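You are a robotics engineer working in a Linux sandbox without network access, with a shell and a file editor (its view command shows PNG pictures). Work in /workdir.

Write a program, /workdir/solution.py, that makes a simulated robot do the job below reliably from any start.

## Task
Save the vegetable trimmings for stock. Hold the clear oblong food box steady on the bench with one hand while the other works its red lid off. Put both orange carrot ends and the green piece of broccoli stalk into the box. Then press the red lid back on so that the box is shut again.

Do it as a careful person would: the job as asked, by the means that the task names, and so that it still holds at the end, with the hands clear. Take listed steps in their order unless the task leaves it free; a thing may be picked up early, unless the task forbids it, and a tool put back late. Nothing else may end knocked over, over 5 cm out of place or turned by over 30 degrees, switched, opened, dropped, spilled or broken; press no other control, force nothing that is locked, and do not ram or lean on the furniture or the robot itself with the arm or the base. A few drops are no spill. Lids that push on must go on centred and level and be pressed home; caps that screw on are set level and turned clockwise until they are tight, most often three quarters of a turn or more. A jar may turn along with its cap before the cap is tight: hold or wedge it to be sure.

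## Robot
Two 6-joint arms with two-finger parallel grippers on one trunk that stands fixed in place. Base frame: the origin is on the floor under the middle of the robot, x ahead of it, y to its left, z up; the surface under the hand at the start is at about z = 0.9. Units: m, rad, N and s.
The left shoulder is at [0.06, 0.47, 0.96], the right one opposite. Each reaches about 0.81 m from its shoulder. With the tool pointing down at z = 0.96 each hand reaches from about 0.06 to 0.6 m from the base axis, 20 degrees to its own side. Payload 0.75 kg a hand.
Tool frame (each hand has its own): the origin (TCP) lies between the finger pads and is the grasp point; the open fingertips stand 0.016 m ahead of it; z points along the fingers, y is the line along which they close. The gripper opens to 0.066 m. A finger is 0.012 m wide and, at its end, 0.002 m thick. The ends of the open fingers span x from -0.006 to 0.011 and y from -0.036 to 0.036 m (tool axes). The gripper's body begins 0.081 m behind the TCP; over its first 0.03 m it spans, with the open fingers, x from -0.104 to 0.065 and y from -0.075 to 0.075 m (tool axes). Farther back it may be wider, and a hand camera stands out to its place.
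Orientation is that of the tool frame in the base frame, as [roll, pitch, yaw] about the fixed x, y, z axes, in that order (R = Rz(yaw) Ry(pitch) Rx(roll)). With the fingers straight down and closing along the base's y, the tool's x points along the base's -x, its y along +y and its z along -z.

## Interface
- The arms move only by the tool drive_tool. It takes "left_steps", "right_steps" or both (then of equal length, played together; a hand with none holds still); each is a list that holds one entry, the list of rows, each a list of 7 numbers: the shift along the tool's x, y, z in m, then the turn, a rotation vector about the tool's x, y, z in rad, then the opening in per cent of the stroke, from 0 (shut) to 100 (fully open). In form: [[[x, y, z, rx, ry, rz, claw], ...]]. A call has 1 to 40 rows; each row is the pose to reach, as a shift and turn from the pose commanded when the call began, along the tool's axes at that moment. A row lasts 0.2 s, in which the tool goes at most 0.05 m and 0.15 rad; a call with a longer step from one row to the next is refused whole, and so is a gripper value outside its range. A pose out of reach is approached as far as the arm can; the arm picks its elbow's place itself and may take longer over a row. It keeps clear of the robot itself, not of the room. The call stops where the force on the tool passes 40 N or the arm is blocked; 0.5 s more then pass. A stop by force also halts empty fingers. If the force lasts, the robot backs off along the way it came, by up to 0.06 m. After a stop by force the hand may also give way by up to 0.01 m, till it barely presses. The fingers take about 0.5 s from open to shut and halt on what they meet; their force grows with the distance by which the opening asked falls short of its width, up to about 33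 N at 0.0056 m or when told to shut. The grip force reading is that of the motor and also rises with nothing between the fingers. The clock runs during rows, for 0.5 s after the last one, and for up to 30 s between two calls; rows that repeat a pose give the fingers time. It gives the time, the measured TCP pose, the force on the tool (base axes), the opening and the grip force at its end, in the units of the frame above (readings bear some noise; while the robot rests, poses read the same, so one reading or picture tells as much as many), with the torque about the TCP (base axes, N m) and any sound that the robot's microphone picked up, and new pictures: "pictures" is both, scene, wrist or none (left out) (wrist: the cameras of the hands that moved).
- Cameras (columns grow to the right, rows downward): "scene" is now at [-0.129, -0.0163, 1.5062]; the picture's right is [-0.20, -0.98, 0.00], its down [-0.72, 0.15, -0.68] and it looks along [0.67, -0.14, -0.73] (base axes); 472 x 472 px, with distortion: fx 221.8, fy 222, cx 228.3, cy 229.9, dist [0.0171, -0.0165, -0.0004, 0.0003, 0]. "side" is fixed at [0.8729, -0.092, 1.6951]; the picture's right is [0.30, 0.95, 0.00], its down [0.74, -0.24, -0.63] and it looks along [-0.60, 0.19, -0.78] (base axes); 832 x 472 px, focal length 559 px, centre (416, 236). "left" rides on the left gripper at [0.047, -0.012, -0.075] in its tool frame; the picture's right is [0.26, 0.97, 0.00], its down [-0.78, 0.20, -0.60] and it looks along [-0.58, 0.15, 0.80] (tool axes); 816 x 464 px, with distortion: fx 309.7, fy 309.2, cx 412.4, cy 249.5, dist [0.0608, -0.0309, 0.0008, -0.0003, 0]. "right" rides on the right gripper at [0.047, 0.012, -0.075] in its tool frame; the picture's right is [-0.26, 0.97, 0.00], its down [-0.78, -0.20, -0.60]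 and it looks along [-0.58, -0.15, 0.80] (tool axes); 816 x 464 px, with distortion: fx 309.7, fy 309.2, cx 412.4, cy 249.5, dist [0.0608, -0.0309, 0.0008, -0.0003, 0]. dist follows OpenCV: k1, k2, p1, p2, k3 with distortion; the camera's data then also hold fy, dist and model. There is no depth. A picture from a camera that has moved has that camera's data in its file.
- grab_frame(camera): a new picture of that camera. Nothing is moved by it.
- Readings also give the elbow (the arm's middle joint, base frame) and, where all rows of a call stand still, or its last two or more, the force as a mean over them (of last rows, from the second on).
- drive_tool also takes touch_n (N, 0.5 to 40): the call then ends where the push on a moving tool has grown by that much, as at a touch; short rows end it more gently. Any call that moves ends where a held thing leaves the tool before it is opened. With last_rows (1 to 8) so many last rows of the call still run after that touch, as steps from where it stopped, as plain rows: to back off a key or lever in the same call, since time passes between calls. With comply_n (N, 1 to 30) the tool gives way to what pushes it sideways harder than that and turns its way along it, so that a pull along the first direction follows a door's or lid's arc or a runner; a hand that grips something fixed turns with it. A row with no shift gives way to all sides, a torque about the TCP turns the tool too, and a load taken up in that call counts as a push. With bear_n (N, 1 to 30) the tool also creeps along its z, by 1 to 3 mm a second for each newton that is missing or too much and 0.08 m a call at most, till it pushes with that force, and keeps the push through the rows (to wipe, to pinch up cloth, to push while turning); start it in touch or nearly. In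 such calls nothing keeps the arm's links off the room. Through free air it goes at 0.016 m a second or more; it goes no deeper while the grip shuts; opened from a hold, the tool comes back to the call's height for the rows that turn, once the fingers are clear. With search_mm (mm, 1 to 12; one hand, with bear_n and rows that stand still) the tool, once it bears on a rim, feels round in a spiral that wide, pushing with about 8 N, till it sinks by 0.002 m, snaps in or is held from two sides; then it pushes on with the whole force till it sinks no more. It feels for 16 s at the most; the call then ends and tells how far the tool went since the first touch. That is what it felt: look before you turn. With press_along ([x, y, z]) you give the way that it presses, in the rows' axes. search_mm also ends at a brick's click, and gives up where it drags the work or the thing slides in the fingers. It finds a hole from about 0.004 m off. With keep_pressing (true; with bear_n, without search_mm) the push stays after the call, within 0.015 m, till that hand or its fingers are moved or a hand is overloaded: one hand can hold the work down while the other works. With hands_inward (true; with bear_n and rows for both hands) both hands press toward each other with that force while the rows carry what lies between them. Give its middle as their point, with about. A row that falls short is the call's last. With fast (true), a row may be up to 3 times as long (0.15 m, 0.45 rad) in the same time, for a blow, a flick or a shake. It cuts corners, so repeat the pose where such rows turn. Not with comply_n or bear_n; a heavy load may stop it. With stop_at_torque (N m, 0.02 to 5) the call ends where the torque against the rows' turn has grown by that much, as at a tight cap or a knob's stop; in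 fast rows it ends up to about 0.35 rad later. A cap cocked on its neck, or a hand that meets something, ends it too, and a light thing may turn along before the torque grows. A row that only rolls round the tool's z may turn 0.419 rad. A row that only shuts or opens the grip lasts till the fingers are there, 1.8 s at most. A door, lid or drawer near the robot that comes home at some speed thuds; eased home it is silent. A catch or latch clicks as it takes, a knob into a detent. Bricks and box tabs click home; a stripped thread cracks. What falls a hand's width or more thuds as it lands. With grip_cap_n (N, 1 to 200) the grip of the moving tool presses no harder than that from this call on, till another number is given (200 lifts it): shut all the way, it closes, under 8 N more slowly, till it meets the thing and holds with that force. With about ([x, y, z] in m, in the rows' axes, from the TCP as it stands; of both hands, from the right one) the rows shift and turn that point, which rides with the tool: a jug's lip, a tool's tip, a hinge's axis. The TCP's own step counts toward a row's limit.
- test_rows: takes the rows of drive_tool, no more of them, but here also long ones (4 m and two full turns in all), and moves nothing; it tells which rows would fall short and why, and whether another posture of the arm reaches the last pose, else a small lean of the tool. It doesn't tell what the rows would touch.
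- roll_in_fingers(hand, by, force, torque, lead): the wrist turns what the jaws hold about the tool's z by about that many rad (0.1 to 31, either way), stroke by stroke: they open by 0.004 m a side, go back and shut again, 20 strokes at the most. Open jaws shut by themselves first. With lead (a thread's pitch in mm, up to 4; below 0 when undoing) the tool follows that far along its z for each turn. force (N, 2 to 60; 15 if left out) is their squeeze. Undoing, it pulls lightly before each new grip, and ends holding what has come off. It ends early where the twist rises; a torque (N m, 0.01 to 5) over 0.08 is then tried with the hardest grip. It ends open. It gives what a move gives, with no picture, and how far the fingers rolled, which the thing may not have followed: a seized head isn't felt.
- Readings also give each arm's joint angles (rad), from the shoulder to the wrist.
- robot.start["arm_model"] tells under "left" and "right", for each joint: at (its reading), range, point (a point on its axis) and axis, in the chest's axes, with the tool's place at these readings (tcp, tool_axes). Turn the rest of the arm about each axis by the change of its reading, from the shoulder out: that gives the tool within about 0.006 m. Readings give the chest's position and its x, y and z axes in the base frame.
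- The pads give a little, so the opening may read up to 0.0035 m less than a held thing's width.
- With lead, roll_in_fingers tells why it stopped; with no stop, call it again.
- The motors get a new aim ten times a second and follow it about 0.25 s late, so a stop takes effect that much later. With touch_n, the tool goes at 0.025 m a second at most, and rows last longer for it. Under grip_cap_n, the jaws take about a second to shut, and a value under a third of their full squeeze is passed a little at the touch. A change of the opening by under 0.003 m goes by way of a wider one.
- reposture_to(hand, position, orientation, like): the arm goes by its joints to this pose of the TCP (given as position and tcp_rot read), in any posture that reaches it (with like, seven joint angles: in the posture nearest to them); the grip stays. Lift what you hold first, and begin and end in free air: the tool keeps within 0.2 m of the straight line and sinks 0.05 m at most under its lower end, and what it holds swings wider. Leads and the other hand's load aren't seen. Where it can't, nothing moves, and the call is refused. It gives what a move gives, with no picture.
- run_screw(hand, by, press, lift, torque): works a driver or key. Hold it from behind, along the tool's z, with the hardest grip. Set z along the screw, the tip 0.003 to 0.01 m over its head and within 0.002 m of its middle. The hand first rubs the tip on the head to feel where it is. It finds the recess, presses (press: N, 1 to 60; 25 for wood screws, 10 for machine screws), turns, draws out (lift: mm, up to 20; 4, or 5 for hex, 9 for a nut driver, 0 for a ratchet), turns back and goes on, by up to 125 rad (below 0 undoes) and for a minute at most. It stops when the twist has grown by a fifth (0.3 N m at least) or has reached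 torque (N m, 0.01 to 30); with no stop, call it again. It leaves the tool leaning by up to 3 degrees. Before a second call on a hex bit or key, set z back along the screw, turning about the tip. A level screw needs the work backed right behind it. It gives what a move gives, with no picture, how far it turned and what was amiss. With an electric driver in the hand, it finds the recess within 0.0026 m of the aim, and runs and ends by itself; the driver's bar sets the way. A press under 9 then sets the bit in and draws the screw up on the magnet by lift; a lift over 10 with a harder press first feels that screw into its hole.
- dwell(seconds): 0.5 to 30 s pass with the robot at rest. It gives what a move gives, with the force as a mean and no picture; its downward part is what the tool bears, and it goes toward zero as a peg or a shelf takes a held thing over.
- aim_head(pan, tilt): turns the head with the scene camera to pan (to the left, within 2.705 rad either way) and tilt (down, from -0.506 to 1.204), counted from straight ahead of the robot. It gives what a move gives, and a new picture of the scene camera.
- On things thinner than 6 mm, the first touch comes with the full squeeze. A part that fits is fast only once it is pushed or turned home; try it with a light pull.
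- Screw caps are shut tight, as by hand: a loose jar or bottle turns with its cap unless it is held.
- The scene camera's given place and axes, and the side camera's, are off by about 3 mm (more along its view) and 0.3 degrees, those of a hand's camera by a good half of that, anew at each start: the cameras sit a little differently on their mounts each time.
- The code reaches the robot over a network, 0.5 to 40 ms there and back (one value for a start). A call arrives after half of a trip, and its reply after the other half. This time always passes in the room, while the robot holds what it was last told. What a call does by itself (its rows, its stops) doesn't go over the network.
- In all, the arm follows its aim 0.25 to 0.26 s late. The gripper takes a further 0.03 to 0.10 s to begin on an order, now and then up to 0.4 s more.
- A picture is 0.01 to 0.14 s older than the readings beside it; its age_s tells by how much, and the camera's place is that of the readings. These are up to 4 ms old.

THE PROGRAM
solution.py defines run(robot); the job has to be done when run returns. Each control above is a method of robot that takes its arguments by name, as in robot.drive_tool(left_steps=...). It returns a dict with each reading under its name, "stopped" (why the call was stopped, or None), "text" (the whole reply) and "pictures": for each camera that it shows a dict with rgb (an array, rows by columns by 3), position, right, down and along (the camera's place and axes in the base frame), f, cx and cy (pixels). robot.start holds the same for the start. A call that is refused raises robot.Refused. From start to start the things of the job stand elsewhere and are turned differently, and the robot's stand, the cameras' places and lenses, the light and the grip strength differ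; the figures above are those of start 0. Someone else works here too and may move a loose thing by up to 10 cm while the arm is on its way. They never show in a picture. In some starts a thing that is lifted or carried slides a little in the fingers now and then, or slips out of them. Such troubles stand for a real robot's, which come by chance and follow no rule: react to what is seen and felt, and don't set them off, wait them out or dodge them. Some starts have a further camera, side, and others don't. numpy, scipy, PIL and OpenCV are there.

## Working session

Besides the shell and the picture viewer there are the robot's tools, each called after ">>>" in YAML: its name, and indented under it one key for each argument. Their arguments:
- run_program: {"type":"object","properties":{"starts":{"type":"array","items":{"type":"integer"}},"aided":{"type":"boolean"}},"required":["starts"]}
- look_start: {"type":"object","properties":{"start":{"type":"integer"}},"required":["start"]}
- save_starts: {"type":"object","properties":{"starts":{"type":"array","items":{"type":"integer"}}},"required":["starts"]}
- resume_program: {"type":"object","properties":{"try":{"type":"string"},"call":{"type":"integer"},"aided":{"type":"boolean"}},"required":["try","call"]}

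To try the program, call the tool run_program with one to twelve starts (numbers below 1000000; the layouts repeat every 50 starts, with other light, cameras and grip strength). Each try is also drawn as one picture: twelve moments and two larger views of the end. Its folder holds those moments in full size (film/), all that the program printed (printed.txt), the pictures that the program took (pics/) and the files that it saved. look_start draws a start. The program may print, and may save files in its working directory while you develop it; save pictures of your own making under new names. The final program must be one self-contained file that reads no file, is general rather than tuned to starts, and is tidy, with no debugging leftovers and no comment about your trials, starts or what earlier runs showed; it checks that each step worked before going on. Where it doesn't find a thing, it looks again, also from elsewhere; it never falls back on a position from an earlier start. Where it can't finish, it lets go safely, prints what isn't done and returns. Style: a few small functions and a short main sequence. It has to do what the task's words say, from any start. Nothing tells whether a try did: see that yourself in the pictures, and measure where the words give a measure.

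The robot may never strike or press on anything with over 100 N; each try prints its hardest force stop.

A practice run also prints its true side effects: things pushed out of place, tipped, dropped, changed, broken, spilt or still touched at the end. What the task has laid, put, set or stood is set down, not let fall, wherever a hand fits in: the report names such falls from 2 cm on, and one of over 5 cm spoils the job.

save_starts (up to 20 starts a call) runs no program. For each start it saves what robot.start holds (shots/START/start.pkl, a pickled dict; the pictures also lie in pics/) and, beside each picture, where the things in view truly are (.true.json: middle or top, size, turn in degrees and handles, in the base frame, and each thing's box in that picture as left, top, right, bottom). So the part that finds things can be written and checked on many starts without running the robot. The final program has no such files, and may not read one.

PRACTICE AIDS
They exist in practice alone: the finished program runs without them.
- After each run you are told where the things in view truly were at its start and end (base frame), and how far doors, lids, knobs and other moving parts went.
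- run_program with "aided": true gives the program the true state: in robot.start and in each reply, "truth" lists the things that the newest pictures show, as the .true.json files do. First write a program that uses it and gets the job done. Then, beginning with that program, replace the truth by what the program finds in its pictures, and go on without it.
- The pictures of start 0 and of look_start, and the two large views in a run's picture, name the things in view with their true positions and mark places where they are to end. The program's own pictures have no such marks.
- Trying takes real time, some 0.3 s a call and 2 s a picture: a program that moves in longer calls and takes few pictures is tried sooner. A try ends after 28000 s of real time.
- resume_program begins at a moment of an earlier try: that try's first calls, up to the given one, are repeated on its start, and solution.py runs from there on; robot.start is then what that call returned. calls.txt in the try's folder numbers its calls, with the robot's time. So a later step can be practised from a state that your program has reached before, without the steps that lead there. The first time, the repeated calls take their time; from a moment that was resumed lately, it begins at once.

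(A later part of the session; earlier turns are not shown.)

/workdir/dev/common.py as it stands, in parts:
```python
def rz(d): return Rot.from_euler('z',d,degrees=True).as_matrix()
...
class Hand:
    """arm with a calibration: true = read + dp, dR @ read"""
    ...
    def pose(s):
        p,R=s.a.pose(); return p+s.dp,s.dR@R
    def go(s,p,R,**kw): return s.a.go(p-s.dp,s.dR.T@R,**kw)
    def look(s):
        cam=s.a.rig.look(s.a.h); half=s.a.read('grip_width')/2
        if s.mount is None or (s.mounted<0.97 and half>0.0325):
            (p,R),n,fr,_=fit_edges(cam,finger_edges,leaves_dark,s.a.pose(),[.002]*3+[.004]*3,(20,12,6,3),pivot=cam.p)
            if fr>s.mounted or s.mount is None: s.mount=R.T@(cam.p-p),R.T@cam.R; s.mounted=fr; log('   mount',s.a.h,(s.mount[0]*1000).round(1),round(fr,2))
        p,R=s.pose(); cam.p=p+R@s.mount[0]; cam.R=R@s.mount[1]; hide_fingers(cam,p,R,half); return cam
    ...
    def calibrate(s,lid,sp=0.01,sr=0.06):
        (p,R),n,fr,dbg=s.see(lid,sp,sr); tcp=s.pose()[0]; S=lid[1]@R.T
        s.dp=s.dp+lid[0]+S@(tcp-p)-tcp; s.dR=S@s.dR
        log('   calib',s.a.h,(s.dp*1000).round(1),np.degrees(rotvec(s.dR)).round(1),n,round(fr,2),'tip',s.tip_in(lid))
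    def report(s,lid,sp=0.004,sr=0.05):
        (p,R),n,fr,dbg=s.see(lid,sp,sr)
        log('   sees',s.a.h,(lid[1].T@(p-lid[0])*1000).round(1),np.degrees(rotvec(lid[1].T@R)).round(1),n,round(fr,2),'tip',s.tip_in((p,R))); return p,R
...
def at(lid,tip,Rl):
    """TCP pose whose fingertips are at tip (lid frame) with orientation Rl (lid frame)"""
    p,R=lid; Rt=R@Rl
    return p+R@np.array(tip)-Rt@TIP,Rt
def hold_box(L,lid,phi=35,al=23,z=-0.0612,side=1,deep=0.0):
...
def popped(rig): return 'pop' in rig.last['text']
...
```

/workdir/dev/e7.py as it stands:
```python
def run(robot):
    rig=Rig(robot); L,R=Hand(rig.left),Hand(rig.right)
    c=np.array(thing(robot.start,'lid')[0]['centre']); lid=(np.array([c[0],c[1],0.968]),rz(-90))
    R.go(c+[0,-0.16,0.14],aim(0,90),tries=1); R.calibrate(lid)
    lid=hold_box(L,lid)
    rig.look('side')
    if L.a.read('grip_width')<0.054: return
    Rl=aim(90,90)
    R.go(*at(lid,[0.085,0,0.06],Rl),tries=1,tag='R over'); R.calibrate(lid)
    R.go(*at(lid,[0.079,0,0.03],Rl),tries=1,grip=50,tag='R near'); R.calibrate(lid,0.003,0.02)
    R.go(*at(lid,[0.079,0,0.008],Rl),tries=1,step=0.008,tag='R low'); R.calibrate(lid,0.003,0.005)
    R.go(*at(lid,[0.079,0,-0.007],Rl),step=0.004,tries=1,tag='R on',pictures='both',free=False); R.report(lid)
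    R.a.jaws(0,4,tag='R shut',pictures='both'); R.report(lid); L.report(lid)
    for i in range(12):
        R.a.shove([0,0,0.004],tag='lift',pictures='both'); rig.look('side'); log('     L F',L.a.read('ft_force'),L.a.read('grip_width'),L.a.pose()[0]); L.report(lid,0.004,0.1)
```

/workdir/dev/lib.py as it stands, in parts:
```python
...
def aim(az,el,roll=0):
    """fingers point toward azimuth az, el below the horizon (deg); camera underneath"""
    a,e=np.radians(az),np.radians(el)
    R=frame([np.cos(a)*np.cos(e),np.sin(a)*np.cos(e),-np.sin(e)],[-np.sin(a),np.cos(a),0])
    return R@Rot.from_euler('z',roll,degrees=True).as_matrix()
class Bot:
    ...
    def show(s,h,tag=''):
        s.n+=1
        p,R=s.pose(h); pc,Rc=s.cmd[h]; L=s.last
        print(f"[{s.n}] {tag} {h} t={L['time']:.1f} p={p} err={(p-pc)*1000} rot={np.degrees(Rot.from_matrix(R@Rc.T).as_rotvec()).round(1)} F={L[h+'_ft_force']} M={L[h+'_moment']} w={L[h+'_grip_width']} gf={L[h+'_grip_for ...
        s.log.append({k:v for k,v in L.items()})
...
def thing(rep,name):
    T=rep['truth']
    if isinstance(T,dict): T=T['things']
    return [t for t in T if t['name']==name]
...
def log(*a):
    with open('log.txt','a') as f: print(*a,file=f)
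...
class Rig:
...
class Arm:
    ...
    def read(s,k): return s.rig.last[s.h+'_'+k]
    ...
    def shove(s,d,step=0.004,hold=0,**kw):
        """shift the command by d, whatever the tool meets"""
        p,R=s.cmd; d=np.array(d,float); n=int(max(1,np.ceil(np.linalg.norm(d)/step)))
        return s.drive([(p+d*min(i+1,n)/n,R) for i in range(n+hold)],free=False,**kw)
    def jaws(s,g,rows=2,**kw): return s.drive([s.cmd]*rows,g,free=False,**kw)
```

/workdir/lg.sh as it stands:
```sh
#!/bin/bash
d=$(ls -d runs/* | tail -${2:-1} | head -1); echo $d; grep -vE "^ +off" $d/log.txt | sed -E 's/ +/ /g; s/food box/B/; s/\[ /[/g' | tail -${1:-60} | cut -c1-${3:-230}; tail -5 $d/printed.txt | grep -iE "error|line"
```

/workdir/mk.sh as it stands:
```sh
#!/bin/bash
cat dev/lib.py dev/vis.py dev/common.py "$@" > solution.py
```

>>> run_program:
  starts: [0]
  aided: true

```text
start 0: the program ran to its end; ended at 44 s after 52 calls; force stops 0; side effects: food box was pushed out of place; food box/cap is still touched; picture: runs/013_start0/film.png
truly, at the start (base frame, m): food box middle [0.36, -0.142, 0.93], turned -90.0 degrees; carrot end middle [0.446, -0.118, 0.908], turned -151.0 degrees; broccoli stalk middle [0.321, 0.084, 0.909], turned -32.0 degrees; carrot end middle [0.54, -0.091, 0.908], turned 0.0 degrees; lid middle [0.36, -0.142, 0.959], turned -90.0 degrees; worn scouring pad middle [0.6, 0.5, 0.905]; sponge middle [0.585, 0.298, 0.916]; coffee mug middle [0.58, -0.431, 0.947], turned 110.0 degrees
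truly, at the end (base frame, m): food box middle [0.372, -0.149, 0.942], turned -92.0 degrees; carrot end middle [0.446, -0.118, 0.908], turned -151.0 degrees; broccoli stalk middle [0.321, 0.084, 0.909], turned -32.0 degrees; carrot end middle [0.54, -0.091, 0.908], turned 0.0 degrees; lid middle [0.381, -0.149, 0.969], turned -92.0 degrees; coffee mug middle [0.58, -0.431, 0.947], turned 110.0 degrees; dirty plate middle [0.675, 0.078, 0.912], turned -90.0 degrees; plastic tumbler middle [0.765, -0.262, 0.946], turned -90.0 degrees; saucepan middle [0.697, -0.377, 0.949], turned 115.0 degrees; dial middle [0.77, -0.142, 0.948], turned to 0.0 degrees (shut 0.0, open 355.0); kitchen timer middle [0.77, -0.142, 0.917], turned -90.0 degrees; saucepan lid middle [0.732, -0.452, 1.015], turned 115.0 degrees; left cupboard door middle [0.309, -0.179, 0.513], turned to 0.0 degrees (shut 0.0, open 95.0); top drawer middle [0.443, 0.312, 0.741], slid to 0.0 (shut 0.0, open 0.42); sponge middle [0.585, 0.298, 0.916]
truly, parts that move: top drawer slides from 0 (shut) to 420 (open) mm: 0 at the start, 0 to 0 on the way, 0 at the end; dial turns from 0 (shut) to 355 (open) degrees: 0 at the start, 0 to 0 on the way, 0 at the end; left cupboard door turns from 0 (shut) to 95 (open) degrees: 0 at the start, 0 to 0 on the way, 0 at the end
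```

```bash
cd /workdir; ./lg.sh 52
```

```text
runs/013_start0
 lateral -0.242971579238724
[12] L in left t=13.0 p=[0.3536 -0.0724 0.9198] cmd-p=[0.4 -4.2 6.2] F=[-6.1, 10.3, 6.7] w=0.066 gf=0.1 B [0.363, -0.144, 0.93] y-91.0 t0 | lid [0.363, -0.144, 0.959] y-91.0 t0
 sees left [1.6 2.3 -1. ] [-0.2 1.2 -0.7] 48 0.92 tip [-57.6 -8.7 -62. ]
[14] L shut 3 left t=15.4 p=[0.3539 -0.0732 0.9203] cmd-p=[0.1 -3.4 5.7] F=[-4.1, 6.5, 5.2] w=0.0631 gf=3.6 B [0.363, -0.145, 0.931] y-92.0 t0 | lid [0.363, -0.145, 0.96] y-92.0 t0
 sees left [2.6 3.2 -1.4] [-0.4 1.9 -1.2] 46 0.94 tip [-56.9 -9.7 -61.8]
[16] L shut 14 left t=17.6 p=[0.354 -0.0734 0.9202] cmd-p=[-0. -3.2 5.8] F=[-5.8, 8.5, 5.5] w=0.0626 gf=11.4 B [0.364, -0.145, 0.93] y-92.0 t0 | lid [0.364, -0.145, 0.959] y-92.0 t0
 sees left [-0.4 0.1 -0.3] [0.1 -0.1 0.2] 45 0.98 tip [-56.5 -9.7 -61.5]
[18] R over right t=21.9 p=[0.3615 -0.3007 1.0663] cmd-p=[1.5 0.4 -2.6] F=[-5.0, 1.6, 0.3] w=0.066 gf=0.1 
 mount right [48.1 12.8 -77.4] 0.82
 calib right [-2.8 0.8 -8.7] [-2.3 -0. 2. ] 115 0.85 tip [144. -2.4 81.7]
[20] R near right t=23.0 p=[0.3613 -0.2882 1.0151] cmd-p=[0.9 0.5 -6.1] F=[1.2, -1.6, 5.5] w=0.066 gf=0.0 
 calib right [-4.1 1.9 -8.9] [-2.1 -0.1 2.5] 102 0.76 tip [131.4 -3.9 30.3]
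[22] R low right t=24.6 p=[0.3656 -0.2679 0.9814] cmd-p=[-0.1 0.6 -3.6] F=[1.4, -1.3, 7.2] w=0.066 gf=0.1 
 calib right [-5.6 0.2 -9. ] [-2. 0. 2.6] 66 0.54 tip [113.8 -1.2 -4. ]
[24] R low right t=25.9 p=[0.3669 -0.2509 0.9693] cmd-p=[-0.2 1.6 -3.7] F=[1.0, -1.3, 5.8] w=0.066 gf=0.1 
 calib right [-6. 0.3 -8.9] [-1.8 0.1 2.7] 58 0.5 tip [97.1 -0.5 -16.6]
[26] R on right t=27.5 p=[0.3678 -0.2359 0.9577] cmd-p=[-0.7 0.5 -4.7] F=[2.3, -0.8, 6.2] w=0.066 gf=0.1 
 sees right [2.2 -0.3 -3.2] [-0.1 -3.1 -0.1] 52 0.49 tip [78.8 0.7 -29.8]
[28] R shut right t=30.6 p=[0.3678 -0.2358 0.9565] cmd-p=[-0.7 0.4 -3.5] F=[-1.8, -1.7, 3.0] w=0.0494 gf=6.8 
[29] R shut right t=31.9 p=[0.368 -0.2358 0.9564] cmd-p=[-0.9 0.4 -3.4] F=[3.2, -3.1, 5.6] w=0.049 gf=31.3 B [0.365, -0.146, 0.93] y-92.0 t0 | lid [0.365, -0.146, 0.959] y-92.0 t0
 sees right [-0.7 1.7 -3.9] [1.6 -2.6 -1.3] 69 0.99 tip [81.9 -0.2 -29.9]
 sees left [1.1 0.8 -0.8] [0. 0.5 -0.1] 43 0.93 tip [-56. -9.4 -61.3]
[32] roll right t=33.1 p=[0.3696 -0.2358 0.9574] cmd-p=[-0.8 0.4 -3.2] F=[-9.4, -2.1, -0.6] w=0.049 gf=30.7 B [0.365, -0.146, 0.931] y-91.0 t1 | lid [0.366, -0.146, 0.96] y-91.0 t1
 M [0.01, -0.68, -0.44] L [-3.7, 4.8, 4.1] 0.0622 12.1 [0.3549 -0.0747 0.9202] [-0.3 1.4 -0.2]
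 sees left [1.2 1.7 -1.5] [-1. 1. 0.3] 46 1.0 tip [-55.4 -9. -61.1]
[34] roll right t=34.7 p=[0.371 -0.2364 0.9588] cmd-p=[-0.5 0.9 -3.4] F=[-9.4, -2.8, -1.2] w=0.049 gf=30.9 B [0.366, -0.147, 0.932] y-91.0 t3 | lid [0.367, -0.147, 0.961] y-91.0 t3
 M [-0.01, -0.71, -0.37] L [-1.0, 3.1, 4.6] 0.0617 12.7 [0.3546 -0.0751 0.9206] [-0.2 1.6 -0.6]
 sees left [1.9 3.2 -0.3] [-2.7 0.8 0.5] 46 0.98 tip [-55.8 -8.8 -62.1]
[36] roll right t=35.8 p=[0.3732 -0.2366 0.9599] cmd-p=[-1. 1. -3.4] F=[-9.9, -2.2, -0.9] w=0.049 gf=31.1 B [0.367, -0.147, 0.933] y-91.0 t4 | lid [0.369, -0.147, 0.962] y-91.0 t5
 M [-0.04, -0.91, -0.34] L [0.0, 1.1, 5.3] 0.0617 11.7 [0.3548 -0.0752 0.9209] [-0.3 1.8 -1. ]
 sees left [1.9 5.3 -0. ] [-4.6 1.1 0.7] 45 0.96 tip [-55.5 -8.5 -62.7]
[38] roll right t=36.8 p=[0.3739 -0.2371 0.9604] cmd-p=[0.1 1.5 -2.9] F=[-9.5, -1.8, -2.3] w=0.049 gf=30.7 B [0.367, -0.148, 0.934] y-91.0 t6 | lid [0.37, -0.148, 0.963] y-91.0 t6
 M [-0.02, -0.99, -0.31] L [-1.0, 2.3, 4.4] 0.0614 11.5 [0.3549 -0.0758 0.9216] [-0.4 2.1 -0.7]
 sees left [2.4 6.2 -0.9] [-6.2 2.3 0.5] 45 0.96 tip [-54.1 -7.9 -62.5]
[40] roll right t=38.0 p=[0.3759 -0.2372 0.9615] cmd-p=[-0.1 1.5 -3.1] F=[-11.5, -3.8, 1.8] w=0.049 gf=31.0 B [0.369, -0.148, 0.935] y-91.0 t8 | lid [0.373, -0.148, 0.964] y-91.0 t8
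 M [0.0, -0.76, -0.04] L [-0.5, 2.4, 1.1] 0.0612 13.4 [0.3552 -0.0756 0.9221] [-0.5 2.2 -0.9]
 sees left [2.3 8.3 -0.2] [-8.2 2.4 0.4] 43 0.9 tip [-54.1 -7.6 -63.3]
[42] roll right t=39.1 p=[0.3778 -0.2377 0.9626] cmd-p=[-0.2 1.9 -3.3] F=[-10.9, -4.7, -0.3] w=0.049 gf=30.2 B [0.37, -0.149, 0.936] y-91.0 t10 | lid [0.375, -0.149, 0.965] y-91.0 t10
 M [0.04, -0.87, -0.17] L [1.2, -0.5, 2.7] 0.061 12.2 [0.3554 -0.0759 0.9227] [-0.3 2.1 -0.8]
 sees left [2.2 9.9 -1.2] [-10.2 3.2 0.3] 43 0.9 tip [-52.9 -7.1 -62.9]
[44] roll right t=40.1 p=[0.3797 -0.2377 0.9634] cmd-p=[-0.2 1.9 -3.2] F=[-10.8, -3.7, -1.4] w=0.049 gf=29.7 B [0.371, -0.149, 0.937] y-91.0 t12 | lid [0.377, -0.149, 0.966] y-91.0 t12
 M [-0.02, -0.9, -0.27] L [1.5, 0.7, 3.0] 0.061 11.9 [0.3556 -0.0758 0.9228] [-0.5 2.2 -0.9]
 sees left [1.4 10.6 -2.8] [-11.9 4.2 0.1] 39 0.83 tip [-51.1 -6.2 -62.4]
[46] roll right t=41.6 p=[0.3808 -0.2372 0.9647] cmd-p=[0.6 1.3 -3.8] F=[-12.5, -4.2, 1.4] w=0.049 gf=30.8 B [0.372, -0.149, 0.939] y-92.0 t15 | lid [0.38, -0.149, 0.967] y-92.0 t15
 M [-0.14, -0.58, -0.33] L [-0.5, 3.8, 3.9] 0.0569 11.7 [0.3574 -0.0741 0.9219] [-0.2 1. -0.2]
 sees left [0.7 -3.2 1.7] [0.3 1.7 -1.8] 4 0.1 tip [-54.6 -5. -63. ]
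[48] roll right t=42.9 p=[0.3826 -0.2373 0.9656] cmd-p=[0.8 0.4 2.3] F=[0.9, -0.1, 1.6] w=0.049 gf=31.1 stopped in row 2 (left hand): the held thing left the tool; the commanded pose is now the measured one B [0.373, -0.149, 0.94]
 M [0.19, 0.11, 0.05] L [-1.4, 3.5, 0.9] 0.0526 0.3 [0.3582 -0.0731 0.921 ] [-0.2 -0.6 -0.3]
 sees left [0. 0. 0.] [0. 0. 0.] 0 0.0 tip [-56.9 -5.3 -60.7]
[50] roll right t=43.9 p=[0.3816 -0.2376 0.9677] cmd-p=[4. 0.7 0.8] F=[-13.4, -1.8, -1.0] w=0.049 gf=30.6 B [0.372, -0.149, 0.942] y-92.0 t18 | lid [0.381, -0.149, 0.969] y-92.0 t18
 M [-0.05, -0.22, -0.3] L [-2.1, 2.9, 0.9] 0.0523 0.1 [0.3581 -0.073 0.9209] [-0.2 0. -0.3]
 sees left [0. 0. 0.] [0. 0. 0.] 0 0.0 tip [-57. -5.5 -60.8]
```

```bash
cd /workdir
cat >> dev/common.py <<'E'
def pinch_rim(R,lid,x=-0.038,y=-0.0435,el=65):
    Rl=aim(180,el,180); c=np.array([x,y,-0.002])
    R.go(*at(lid,c+[0.09,0,0.10],Rl),tries=1,tag='R over'); R.calibrate(lid)
    R.go(*at(lid,c-Rl[:,2]*0.05,Rl),tries=1,tag='R near'); R.calibrate(lid,0.004,0.02)
    R.go(*at(lid,c-Rl[:,2]*0.015,Rl),tries=1,grip=45,step=0.008,tag='R low'); R.calibrate(lid,0.003,0.005)
    R.go(*at(lid,c+Rl[:,2]*0.003,Rl),step=0.004,tries=1,tag='R on',pictures='both',free=False); R.report(lid)
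    R.a.jaws(0,8,tag='R shut',grip_cap_n=5); R.a.jaws(0,3,tag='R shut',grip_cap_n=200,pictures='both'); return R.report(lid)
E
cat > dev/e9.py <<'E'
def run(robot):
    rig=Rig(robot); L,R=Hand(rig.left),Hand(rig.right)
    c=np.array(thing(robot.start,'lid')[0]['centre']); lid=(np.array([c[0],c[1],0.968]),rz(-90))
    R.go(c+[0,-0.16,0.14],aim(0,90),tries=1); R.look()
    lid=hold_box(L,lid)
    if L.a.read('grip_width')<0.054: return
    pinch_rim(R,lid); L.report(lid); rig.look('side')
    for i in range(12):
        R.a.shove([0,0,0.003],tag='lift',pictures='both'); log('     L',L.a.read('ft_force'),L.a.read('grip_width'),L.a.read('grip_force'),L.a.pose()[0])
        pop=popped(rig); L.report(lid,0.004,0.1)
        if pop: break
    rig.look('side')
E
./mk.sh dev/e9.py
```

```text
(no output)
```

>>> run_program:
  starts: [0]
  aided: true

```text
start 0: the program ran to its end; ended at 36 s after 40 calls; force stops 0; side effects: food box is still touched; food box/cap is still touched; picture: runs/014_start0/film.png
truly, at the start (base frame, m): food box middle [0.36, -0.142, 0.93], turned -90.0 degrees; carrot end middle [0.446, -0.118, 0.908], turned -151.0 degrees; broccoli stalk middle [0.321, 0.084, 0.909], turned -32.0 degrees; carrot end middle [0.54, -0.091, 0.908], turned 0.0 degrees; lid middle [0.36, -0.142, 0.959], turned -90.0 degrees; worn scouring pad middle [0.6, 0.5, 0.905]; sponge middle [0.585, 0.298, 0.916]; coffee mug middle [0.58, -0.431, 0.947], turned 110.0 degrees
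truly, at the end (base frame, m): food box middle [0.362, -0.148, 0.931], turned -92.0 degrees; carrot end middle [0.446, -0.118, 0.908], turned -151.0 degrees; broccoli stalk middle [0.321, 0.084, 0.909], turned -32.0 degrees; carrot end middle [0.54, -0.091, 0.908], turned 0.0 degrees; lid middle [0.362, -0.148, 0.962], turned -92.0 degrees; dirty plate middle [0.675, 0.078, 0.912], turned -90.0 degrees; left cupboard door middle [0.309, -0.179, 0.513], turned to 0.0 degrees (shut 0.0, open 95.0); coffee mug middle [0.58, -0.431, 0.947], turned 110.0 degrees; kitchen timer middle [0.77, -0.142, 0.917], turned -90.0 degrees; dial middle [0.77, -0.142, 0.948], turned to 0.0 degrees (shut 0.0, open 355.0); top drawer middle [0.443, 0.312, 0.741], slid to 0.0 (shut 0.0, open 0.42); sponge middle [0.585, 0.298, 0.916]
truly, parts that move: top drawer slides from 0 (shut) to 420 (open) mm: 0 at the start, 0 to 0 on the way, 0 at the end; dial turns from 0 (shut) to 355 (open) degrees: 0 at the start, 0 to 0 on the way, 0 at the end; left cupboard door turns from 0 (shut) to 95 (open) degrees: 0 at the start, 0 to 0 on the way, 0 at the end
```

```bash
cd /workdir; ./lg.sh 52
```

```text
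runs/014_start0
[1] right t=1.6 p=[0.3606 -0.3022 1.0982] cmd-p=[1.6 -0.1 -6.2] F=[1.1, 0.3, 7.0] w=0.066 gf=0.1 
 mount right [48.1 13. -77.4] 1.0
target [-56.5379 -5.6131 -61.2 ]
[3] L over left t=5.8 p=[0.3161 0.0006 1.0476] cmd-p=[2.8 -4.7 6. ] F=[-6.6, 10.5, -2.4] w=0.066 gf=0.2 
 mount left [49.3 -12.8 -75.7] 0.96
 calib left [-0.1 3.2 -2.9] [1.7 -0.2 -1.6] 127 0.94 tip [-135.6 -39.7 63.9]
[5] L near left t=7.1 p=[0.3303 -0.0228 0.9973] cmd-p=[0.1 -0.8 -0.1] F=[2.9, -1.0, 5.0] w=0.066 gf=0.1 
 calib left [-1.9 0.8 -2.6] [1.6 -0.2 -1.9] 114 0.96 tip [-109.1 -26.9 14.6]
[7] L low left t=9.1 p=[0.3364 -0.0346 0.9495] cmd-p=[3. -4.1 3.8] F=[-5.9, 8.8, 6.4] w=0.066 gf=0.0 
 calib left [-3.9 -1.3 -1.4] [1.5 -0.1 -2. ] 63 0.89 tip [-95.4 -22.8 -32.1]
 lateral -0.6359742725582234
[9] L low left t=10.4 p=[0.3449 -0.0499 0.9375] cmd-p=[0.9 -3.6 5. ] F=[-6.9, 8.9, 6.8] w=0.066 gf=0.0 
 mount left [49.3 -12.9 -75.6] 0.99
 calib left [-4.7 -1.9 -1.2] [1.5 -0.1 -2. ] 48 0.89 tip [-79.4 -15. -43.8]
 lateral 0.2922655285424293
[11] L low left t=11.4 p=[0.3496 -0.0615 0.9295] cmd-p=[0.5 -2.9 4.8] F=[-7.0, 10.0, 5.2] w=0.066 gf=0.1 
 calib left [-4.5 -1.6 -1.4] [1.5 -0.1 -2. ] 48 0.91 tip [-68. -10.3 -51.9]
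 lateral 0.16430347499117584
[13] L in left t=12.8 p=[0.3545 -0.0715 0.9187] cmd-p=[-1.4 -5.1 6. ] F=[-6.0, 9.8, 6.4] w=0.066 gf=0.0 B [0.363, -0.144, 0.93] y-92.0 t0 | lid [0.363, -0.144, 0.959] y-92.0 t0
 sees left [1.5 2.7 -1.6] [-0.2 1.3 -0.5] 51 0.93 tip [-58. -8.5 -62.6]
[15] L shut 3 left t=15.3 p=[0.3543 -0.0728 0.9192] cmd-p=[-1.2 -3.8 5.5] F=[-6.9, 9.6, 4.8] w=0.0624 gf=3.6 B [0.364, -0.145, 0.93] y-92.0 t0 | lid [0.364, -0.145, 0.959] y-92.0 t0
 sees left [2.7 3.4 -1.3] [-0.2 1.3 -1.1] 48 1.0 tip [-57.9 -10. -62.5]
[17] L shut 14 left t=17.5 p=[0.354 -0.0736 0.9196] cmd-p=[-0.9 -3. 5.1] F=[-2.0, 6.0, 4.6] w=0.0619 gf=11.9 B [0.363, -0.146, 0.931] y-92.0 t0 | lid [0.363, -0.146, 0.96] y-92.0 t0
 sees left [1.1 -0.4 -0.2] [-0.1 0.5 -0.1] 46 1.0 tip [-57.5 -9.9 -62.4]
[19] R over right t=21.6 p=[0.3193 -0.2108 1.0759] cmd-p=[-3.9 0. 5.3] F=[12.2, 6.2, 4.8] w=0.066 gf=0.1 
 calib right [2.9 -4.7 -4.7] [-1.1 -0. 1.7] 59 0.94 tip [57.4 -40.2 92.8]
[21] R near right t=23.1 p=[0.3151 -0.1349 1.0271] cmd-p=[2.3 2.6 -1.2] F=[-8.7, -8.7, -3.9] w=0.066 gf=0.0 
 calib right [-0.4 -4.2 -4.8] [-0. -1. 2.] 71 0.91 tip [-17.6 -48.6 41.7]
[23] R low right t=24.7 p=[0.3205 -0.1197 0.9965] cmd-p=[-0.5 1. -4. ] F=[1.5, 0.5, 7.3] w=0.03 gf=0.1 
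 calib right [-1.7 -2.1 -4.6] [0.1 -1.1 2.1] 63 0.6 tip [-33.8 -44.7 10.7]
[25] R on right t=26.4 p=[0.3222 -0.1147 0.9848] cmd-p=[-1. 1.9 -7.6] F=[-0.2, -3.8, 9.1] w=0.03 gf=0.0 B [0.364, -0.146, 0.93] y-92.0 t0 | lid [0.364, -0.146, 0.959] y-92.0 t0
 sees right [0.2 0.5 -0.3] [0.1 -0.2 -0. ] 53 0.65 tip [-38.6 -43.6 -0.7]
[27] R shut right t=31.4 p=[0.3228 -0.1132 0.9845] cmd-p=[-1.6 0.4 -7.3] F=[4.6, 0.4, 11.6] w=0.0118 gf=5.2 
[28] R shut right t=32.6 p=[0.3229 -0.1134 0.9846] cmd-p=[-1.7 0.6 -7.4] F=[-2.1, -4.0, 10.1] w=0.011 gf=33.5 B [0.364, -0.146, 0.93] y-92.0 t0 | lid [0.364, -0.146, 0.959] y-92.0 t0
 sees right [0.9 0.4 -0.8] [0. 0.8 -0.6] 64 0.81 tip [-40.3 -43.2 -1.1]
 sees left [0.2 0.5 -0.8] [0.4 -0.1 -0.3] 45 0.98 tip [-57.3 -9.9 -62.3]
[32] lift right t=33.6 p=[0.3226 -0.1134 0.9846] cmd-p=[-1.4 0.6 -4.4] F=[-5.5, -7.4, 1.6] w=0.011 gf=33.5 B [0.364, -0.146, 0.93] y-92.0 t0 | lid [0.363, -0.146, 0.96] y-92.0 t0
 L [-1.3, 3.1, 3.3] 0.0614 12.5 [0.355 -0.0741 0.9188]
 sees left [0.1 0. -1.2] [0.5 0.2 -0.4] 43 0.96 tip [-56.8 -9.8 -62. ]
[34] lift right t=34.6 p=[0.3215 -0.1144 0.9849] cmd-p=[-0.3 1.6 -1.7] F=[-7.4, -8.0, -2.5] w=0.0108 gf=32.6 B [0.363, -0.147, 0.93] y-92.0 t0 | lid [0.362, -0.147, 0.96] y-92.0 t0
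 L [-2.4, 1.9, 3.4] 0.0614 12.3 [0.3537 -0.0749 0.9187]
 sees left [1.1 -1.2 -1.6] [0.3 0.4 -0.3] 43 0.93 tip [-56.7 -9.6 -62. ]
[36] lift right t=35.4 p=[0.3208 -0.115 0.9853] cmd-p=[0.4 2.2 0.9] F=[-9.3, -9.6, -6.4] w=0.0108 gf=33.0 B [0.362, -0.148, 0.931] y-92.0 t0 | lid [0.362, -0.148, 0.96] y-92.0 t0
 L [-1.9, 2.1, 2.9] 0.0614 11.9 [0.3526 -0.0754 0.9191]
 sees left [1.6 -1.9 -1.1] [0.1 0.4 -0.2] 43 0.93 tip [-56.8 -9.6 -62.1]
[38] lift right t=36.3 p=[0.3205 -0.1144 0.9876] cmd-p=[0.7 1.6 1.6] F=[-7.4, -8.6, -4.9] w=0.0108 gf=32.8 ['heard: pop'] B [0.362, -0.148, 0.931] y-92.0 t0 | lid [0.362, -0.148, 0.962] y-92.0 t0
 L [-2.3, 2.0, 1.9] 0.0612 12.0 [0.3526 -0.0753 0.919 ]
 sees left [1.1 -2.3 0.8] [-0.1 0.4 -0.2] 46 0.98 tip [-56.4 -9.1 -64.1]
```

```bash
cd /workdir
cat > dev/e10.py <<'E'
def run(robot):
    rig=Rig(robot); L,R=Hand(rig.left),Hand(rig.right)
    c=np.array(thing(robot.start,'lid')[0]['centre']); lid=(np.array([c[0],c[1],0.968]),rz(-90))
    R.go(c+[0,-0.16,0.14],aim(0,90),tries=1); R.look()
    lid=hold_box(L,lid)
    if L.a.read('grip_width')<0.054: return
    lid=pinch_rim(R,lid)
    for i in range(12):
        R.a.shove([0,0,0.003],tag='lift')
        if popped(rig): break
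    R.report(lid); p0,R0=R.pose()
    for d in(0.006,0.012,0.02,0.035):
        R.go(p0+[0,0,d],R0,tries=1,step=0.004,tag='up',pictures='both'); log('     L',L.a.read('grip_width'),L.a.read('grip_force'))
        R.report((lid[0]+R.pose()[0]-p0,lid[1]),0.004,0.1)
    rig.look('side'); rig.look('left')
    R.go(p0+[0,-0.21,0.04],R0,tries=1,tag='aside',pictures='both')
    R.go(p0+[0,-0.21,-0.03],R0,tries=1,tag='down',pictures='both'); R.report((lid[0]+R.pose()[0]-p0,lid[1]),0.004,0.1)
    R.go(p0+[0,-0.21,-0.043],R0,tries=1,step=0.004,tag='down',pictures='both',free=False); R.report((lid[0]+R.pose()[0]-p0,lid[1]),0.004,0.1)
    R.a.jaws(40,3,pictures='both',tag='let go')
    R.go(p0+[0,-0.21,0.04],R0,tries=1,tag='up',pictures='both')
    rig.look('left'); L.a.jaws(100,3,tag='L open',pictures='both'); p,Rl=L.pose()
    L.go(p-Rl[:,2]*0.05,Rl,tries=1,step=0.008,tag='L back',pictures='both')
    L.go(p-Rl[:,2]*0.07+[0,0,0.07],Rl,tries=1,tag='L back',pictures='both')
    L.go(p-Rl[:,2]*0.10+[0,0.05,0.16],Rl,tries=1,tag='L back',pictures='both')
    for tip,Rl in(([0.0,0,0.12],aim(90,90)),([0,0,0.05],aim(90,90)),([0.08,0,0.06],aim(180,65,180)),([0.12,0,0.06],aim(180,50)),([0,-0.07,0.05],aim(90,60))):
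        R.go(*at(lid,tip,Rl),tries=1,grip=100,tag='view',pictures='both')
    rig.look('side')
E
./mk.sh dev/e10.py
```

```text
(no output)
```

>>> run_program:
  starts: [0]
  aided: true

```text
start 0: the program ran to its end; ended at 77 s after 62 calls; force stops 0; side effects: none; picture: runs/015_start0/film.png
truly, at the start (base frame, m): food box middle [0.36, -0.142, 0.93], turned -90.0 degrees; carrot end middle [0.446, -0.118, 0.908], turned -151.0 degrees; broccoli stalk middle [0.321, 0.084, 0.909], turned -32.0 degrees; carrot end middle [0.54, -0.091, 0.908], turned 0.0 degrees; lid middle [0.36, -0.142, 0.959], turned -90.0 degrees; worn scouring pad middle [0.6, 0.5, 0.905]; sponge middle [0.585, 0.298, 0.916]; coffee mug middle [0.58, -0.431, 0.947], turned 110.0 degrees
truly, at the end (base frame, m): food box middle [0.364, -0.147, 0.93], turned -92.0 degrees; carrot end middle [0.446, -0.118, 0.908], turned -151.0 degrees; broccoli stalk middle [0.321, 0.084, 0.909], turned -32.0 degrees; carrot end middle [0.54, -0.091, 0.908], turned 0.0 degrees; lid middle [0.361, -0.36, 0.918], turned -91.0 degrees; dirty plate middle [0.675, 0.078, 0.912], turned -90.0 degrees; sponge middle [0.585, 0.298, 0.916]; coffee mug middle [0.58, -0.431, 0.947], turned 110.0 degrees
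truly, parts that move: top drawer slides from 0 (shut) to 420 (open) mm: 0 at the start, 0 to 0 on the way, 0 at the end; dial turns from 0 (shut) to 355 (open) degrees: 0 at the start, 0 to 0 on the way, 0 at the end; left cupboard door turns from 0 (shut) to 95 (open) degrees: 0 at the start, 0 to 0 on the way, 0 at the end
```

```bash
cd /workdir; ./lg.sh 36; ls runs/015*/pics/*.png | xargs -n1 basename | tr '\n' ' '
```

```text
runs/015_start0
[27] R shut right t=34.0 p=[0.3239 -0.1127 0.9849] cmd-p=[-1.6 0.6 -6.2] F=[1.7, -0.7, 8.1] w=0.0122 gf=3.3 
[28] R shut right t=35.1 p=[0.3239 -0.1127 0.985 ] cmd-p=[-1.6 0.6 -6.3] F=[1.5, -1.9, 8.4] w=0.0108 gf=32.7 B [0.365, -0.146, 0.93] y-92.0 t0 | lid [0.365, -0.146, 0.959] y-92.0 t0
 sees right [0.4 1.2 -0.8] [-0.1 0.4 -0.2] 66 0.85 tip [-41. -43.1 -0.9]
[30] lift right t=36.0 p=[0.3239 -0.1127 0.985 ] cmd-p=[-1.6 0.6 -3.3] F=[-2.6, -5.8, 1.4] w=0.0108 gf=33.3 
[31] lift right t=36.7 p=[0.3226 -0.1139 0.9853] cmd-p=[-0.3 1.8 -0.6] F=[-8.1, -9.5, -5.5] w=0.0108 gf=33.0 
[32] lift right t=37.5 p=[0.3216 -0.1145 0.9854] cmd-p=[0.7 2.4 2.3] F=[-9.2, -10.1, -8.5] w=0.0108 gf=33.1 
[33] lift right t=38.2 p=[0.3219 -0.1136 0.9884] cmd-p=[0.4 1.5 2.3] F=[-6.6, -7.8, -4.8] w=0.0108 gf=33.0 ['heard: pop'] 
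 sees right [0.8 -2.3 2.6] [0.4 0. 0. ] 65 0.81 tip [-40.7 -42.9 -0. ]
[35] up right t=39.3 p=[0.3227 -0.1133 0.9942] cmd-p=[0.4 1.1 14.2] F=[2.1, -0.2, -9.7] w=0.0108 gf=32.7 B [0.363, -0.147, 0.931] y-92.0 t0 | lid [0.364, -0.147, 0.968] y-92.0 t0
 L 0.0619 11.6
 sees right [0.7 -2.4 2.5] [0.7 0. 0. ] 68 0.86 tip [-40.7 -42.8 0.3]
[37] up right t=40.3 p=[0.3226 -0.1131 1.0002] cmd-p=[-0.5 0.4 14.3] F=[0.7, 1.3, -8.8] w=0.0108 gf=33.0 B [0.363, -0.147, 0.931] y-92.0 t0 | lid [0.364, -0.146, 0.974] y-92.0 t0
 L 0.0619 11.7
 sees right [0.6 -2.3 2.4] [0.6 0.1 0.1] 68 0.86 tip [-40.7 -42.8 0.3]
[39] up right t=41.6 p=[0.3217 -0.1141 1.009 ] cmd-p=[-0.5 0.7 13.7] F=[1.3, 2.1, -9.3] w=0.0108 gf=32.3 B [0.363, -0.147, 0.93] y-92.0 t0 | lid [0.363, -0.147, 0.983] y-92.0 t0
 L 0.0619 11.7
 sees right [0.7 -2.3 2.4] [0.7 0.2 0.1] 67 0.85 tip [-40.7 -42.8 0.3]
[41] up right t=43.1 p=[0.3213 -0.1143 1.0241] cmd-p=[-0.2 1.1 13.1] F=[1.9, 1.7, -9.7] w=0.0108 gf=33.1 B [0.364, -0.147, 0.93] y-92.0 t0 | lid [0.362, -0.148, 0.998] y-92.0 t0
 L 0.0619 11.8
 sees right [0.8 -2.4 2.6] [0.8 -0.1 0. ] 67 0.85 tip [-40.7 -42.8 0.4]
[45] aside right t=45.4 p=[0.3225 -0.3217 1.0315] cmd-p=[-2.2 -1.8 3. ] F=[12.7, 3.9, 3.1] w=0.0108 gf=32.9 B [0.364, -0.147, 0.93] y-92.0 t0 | lid [0.362, -0.357, 1.006] y-92.0 t1
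[46] down right t=46.6 p=[0.3205 -0.3225 0.9609] cmd-p=[1.1 -2.7 -8.2] F=[1.2, -0.8, 6.2] w=0.0108 gf=32.9 B [0.364, -0.147, 0.93] y-92.0 t0 | lid [0.359, -0.358, 0.935] y-92.0 t2
 sees right [1.1 -2.5 2.3] [0.5 0. -0.2] 69 0.86 tip [-40.9 -42.9 0.4]
[48] down right t=48.1 p=[0.3227 -0.3251 0.9441] cmd-p=[0.2 -2. -6.9] F=[-1.5, 1.4, 8.6] w=0.0108 gf=32.5 B [0.364, -0.147, 0.93] y-92.0 t0 | lid [0.362, -0.359, 0.919] y-91.0 t2
 sees right [0.8 -2.2 2.5] [0.7 0.2 0.3] 69 0.86 tip [-40.9 -42.9 0.2]
[50] let go right t=49.5 p=[0.3226 -0.3252 0.943 ] cmd-p=[0.3 -1.9 -5.8] F=[-1.9, -0.2, 5.5] w=0.0269 gf=0.2 B [0.364, -0.147, 0.93] y-92.0 t0 | lid [0.361, -0.359, 0.918] y-91.0 t0
[51] up right t=50.9 p=[0.3243 -0.3251 1.025 ] cmd-p=[-0.3 -0.7 7.1] F=[1.8, 1.0, -7.8] w=0.0269 gf=0.1 B [0.364, -0.147, 0.93] y-92.0 t0 | lid [0.361, -0.36, 0.918] y-91.0 t0
[53] L open left t=52.3 p=[0.3556 -0.0732 0.9187] cmd-p=[-1.2 -2.9 7.5] F=[-4.5, 5.0, 3.2] w=0.066 gf=0.0 B [0.364, -0.147, 0.93] y-92.0 t0 | lid [0.361, -0.36, 0.918] y-91.0 t0
[54] L back left t=54.2 p=[0.3409 -0.0377 0.9464] cmd-p=[-1.2 1.4 20. ] F=[6.3, -12.6, -8.7] w=0.066 gf=0.0 B [0.364, -0.147, 0.93] y-92.0 t0 | lid [0.361, -0.36, 0.918] y-91.0 t0
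[55] L back left t=55.6 p=[0.3329 -0.0182 1.0265] cmd-p=[-0.1 1.3 25. ] F=[-1.9, -0.6, -9.0] w=0.066 gf=0.0 B [0.364, -0.147, 0.93] y-92.0 t0 | lid [0.361, -0.36, 0.918] y-91.0 t0
[56] L back left t=57.1 p=[0.3228 0.053 1.1382] cmd-p=[-3.5 4.1 21. ] F=[-1.3, -1.1, -8.7] w=0.066 gf=0.0 B [0.364, -0.147, 0.93] y-92.0 t0 | lid [0.361, -0.36, 0.918] y-91.0 t0
[57] view right t=61.1 p=[0.3708 -0.1482 1.1076] cmd-p=[1.4 0.6 -3.1] F=[-14.0, -14.0, -11.6] w=0.0658 gf=0.1 B [0.364, -0.147, 0.93] y-92.0 t0 | lid [0.361, -0.36, 0.918] y-91.0 t0
[58] view right t=62.2 p=[0.3697 -0.1478 1.036 ] cmd-p=[-1.8 -0.4 8.8] F=[15.0, 15.1, 5.4] w=0.0658 gf=0.1 B [0.364, -0.147, 0.93] y-92.0 t0 | lid [0.361, -0.36, 0.918] y-91.0 t0
[59] view right t=66.2 p=[0.3649 -0.2374 1.0431] cmd-p=[-1.3 -0.8 5.3] F=[12.6, 6.9, 3.8] w=0.0658 gf=0.0 B [0.364, -0.147, 0.93] y-92.0 t0 | lid [0.361, -0.36, 0.918] y-91.0 t0
[60] view right t=73.2 p=[0.3635 -0.2753 1.0392] cmd-p=[3.1 0.7 -0.5] F=[-12.7, -0.1, -4.9] w=0.0658 gf=0.0 B [0.364, -0.147, 0.93] y-92.0 t0 | lid [0.361, -0.36, 0.918] y-91.0 t0
[61] view right t=76.9 p=[0.2902 -0.1418 1.0377] cmd-p=[1.5 1.4 0.1] F=[-4.2, -12.2, -4.7] w=0.0658 gf=0.0 B [0.364, -0.147, 0.93] y-92.0 t0 | lid [0.361, -0.36, 0.918] y-91.0 t0
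000_left.png 000_right.png 000_scene.png 000_side.png 002_right.png 005_left.png 007_left.png 009_left.png 012_left.png 014_left.png 015_left.png 015_scene.png 016_left.png 017_left.png 018_left.png 019_left.png 020_left.png 023_right.png 025_right.png 027_right.png 028_right.png 028_scene.png 029_right.png 032_right.png 032_scene.png 033_right.png 038_right.png 039_right.png 039_scene.png 040_right.png 041_right.png 041_scene.png 042_right.png 043_right.png 043_scene.png 044_right.png 045_right.png 045_scene.png 046_right.png 047_side.png 048_left.png 049_right.png 049_scene.png 050_right.png 050_scene.png 051_right.png 052_right.png 052_scene.png 053_right.png 054_right.png 054_scene.png 055_right.png 055_scene.png 056_left.png 057_left.png 057_scene.png 058_left.png 058_scene.png 059_left.png 059_scene.png 060_left.png 060_scene.png 061_right.png 061_scene.png 062_right.png 062_scene.png 063_right.png 063_scene.png 064_right.png 064_scene.png 065_right.png 065_scene.png 066_side.png 
```

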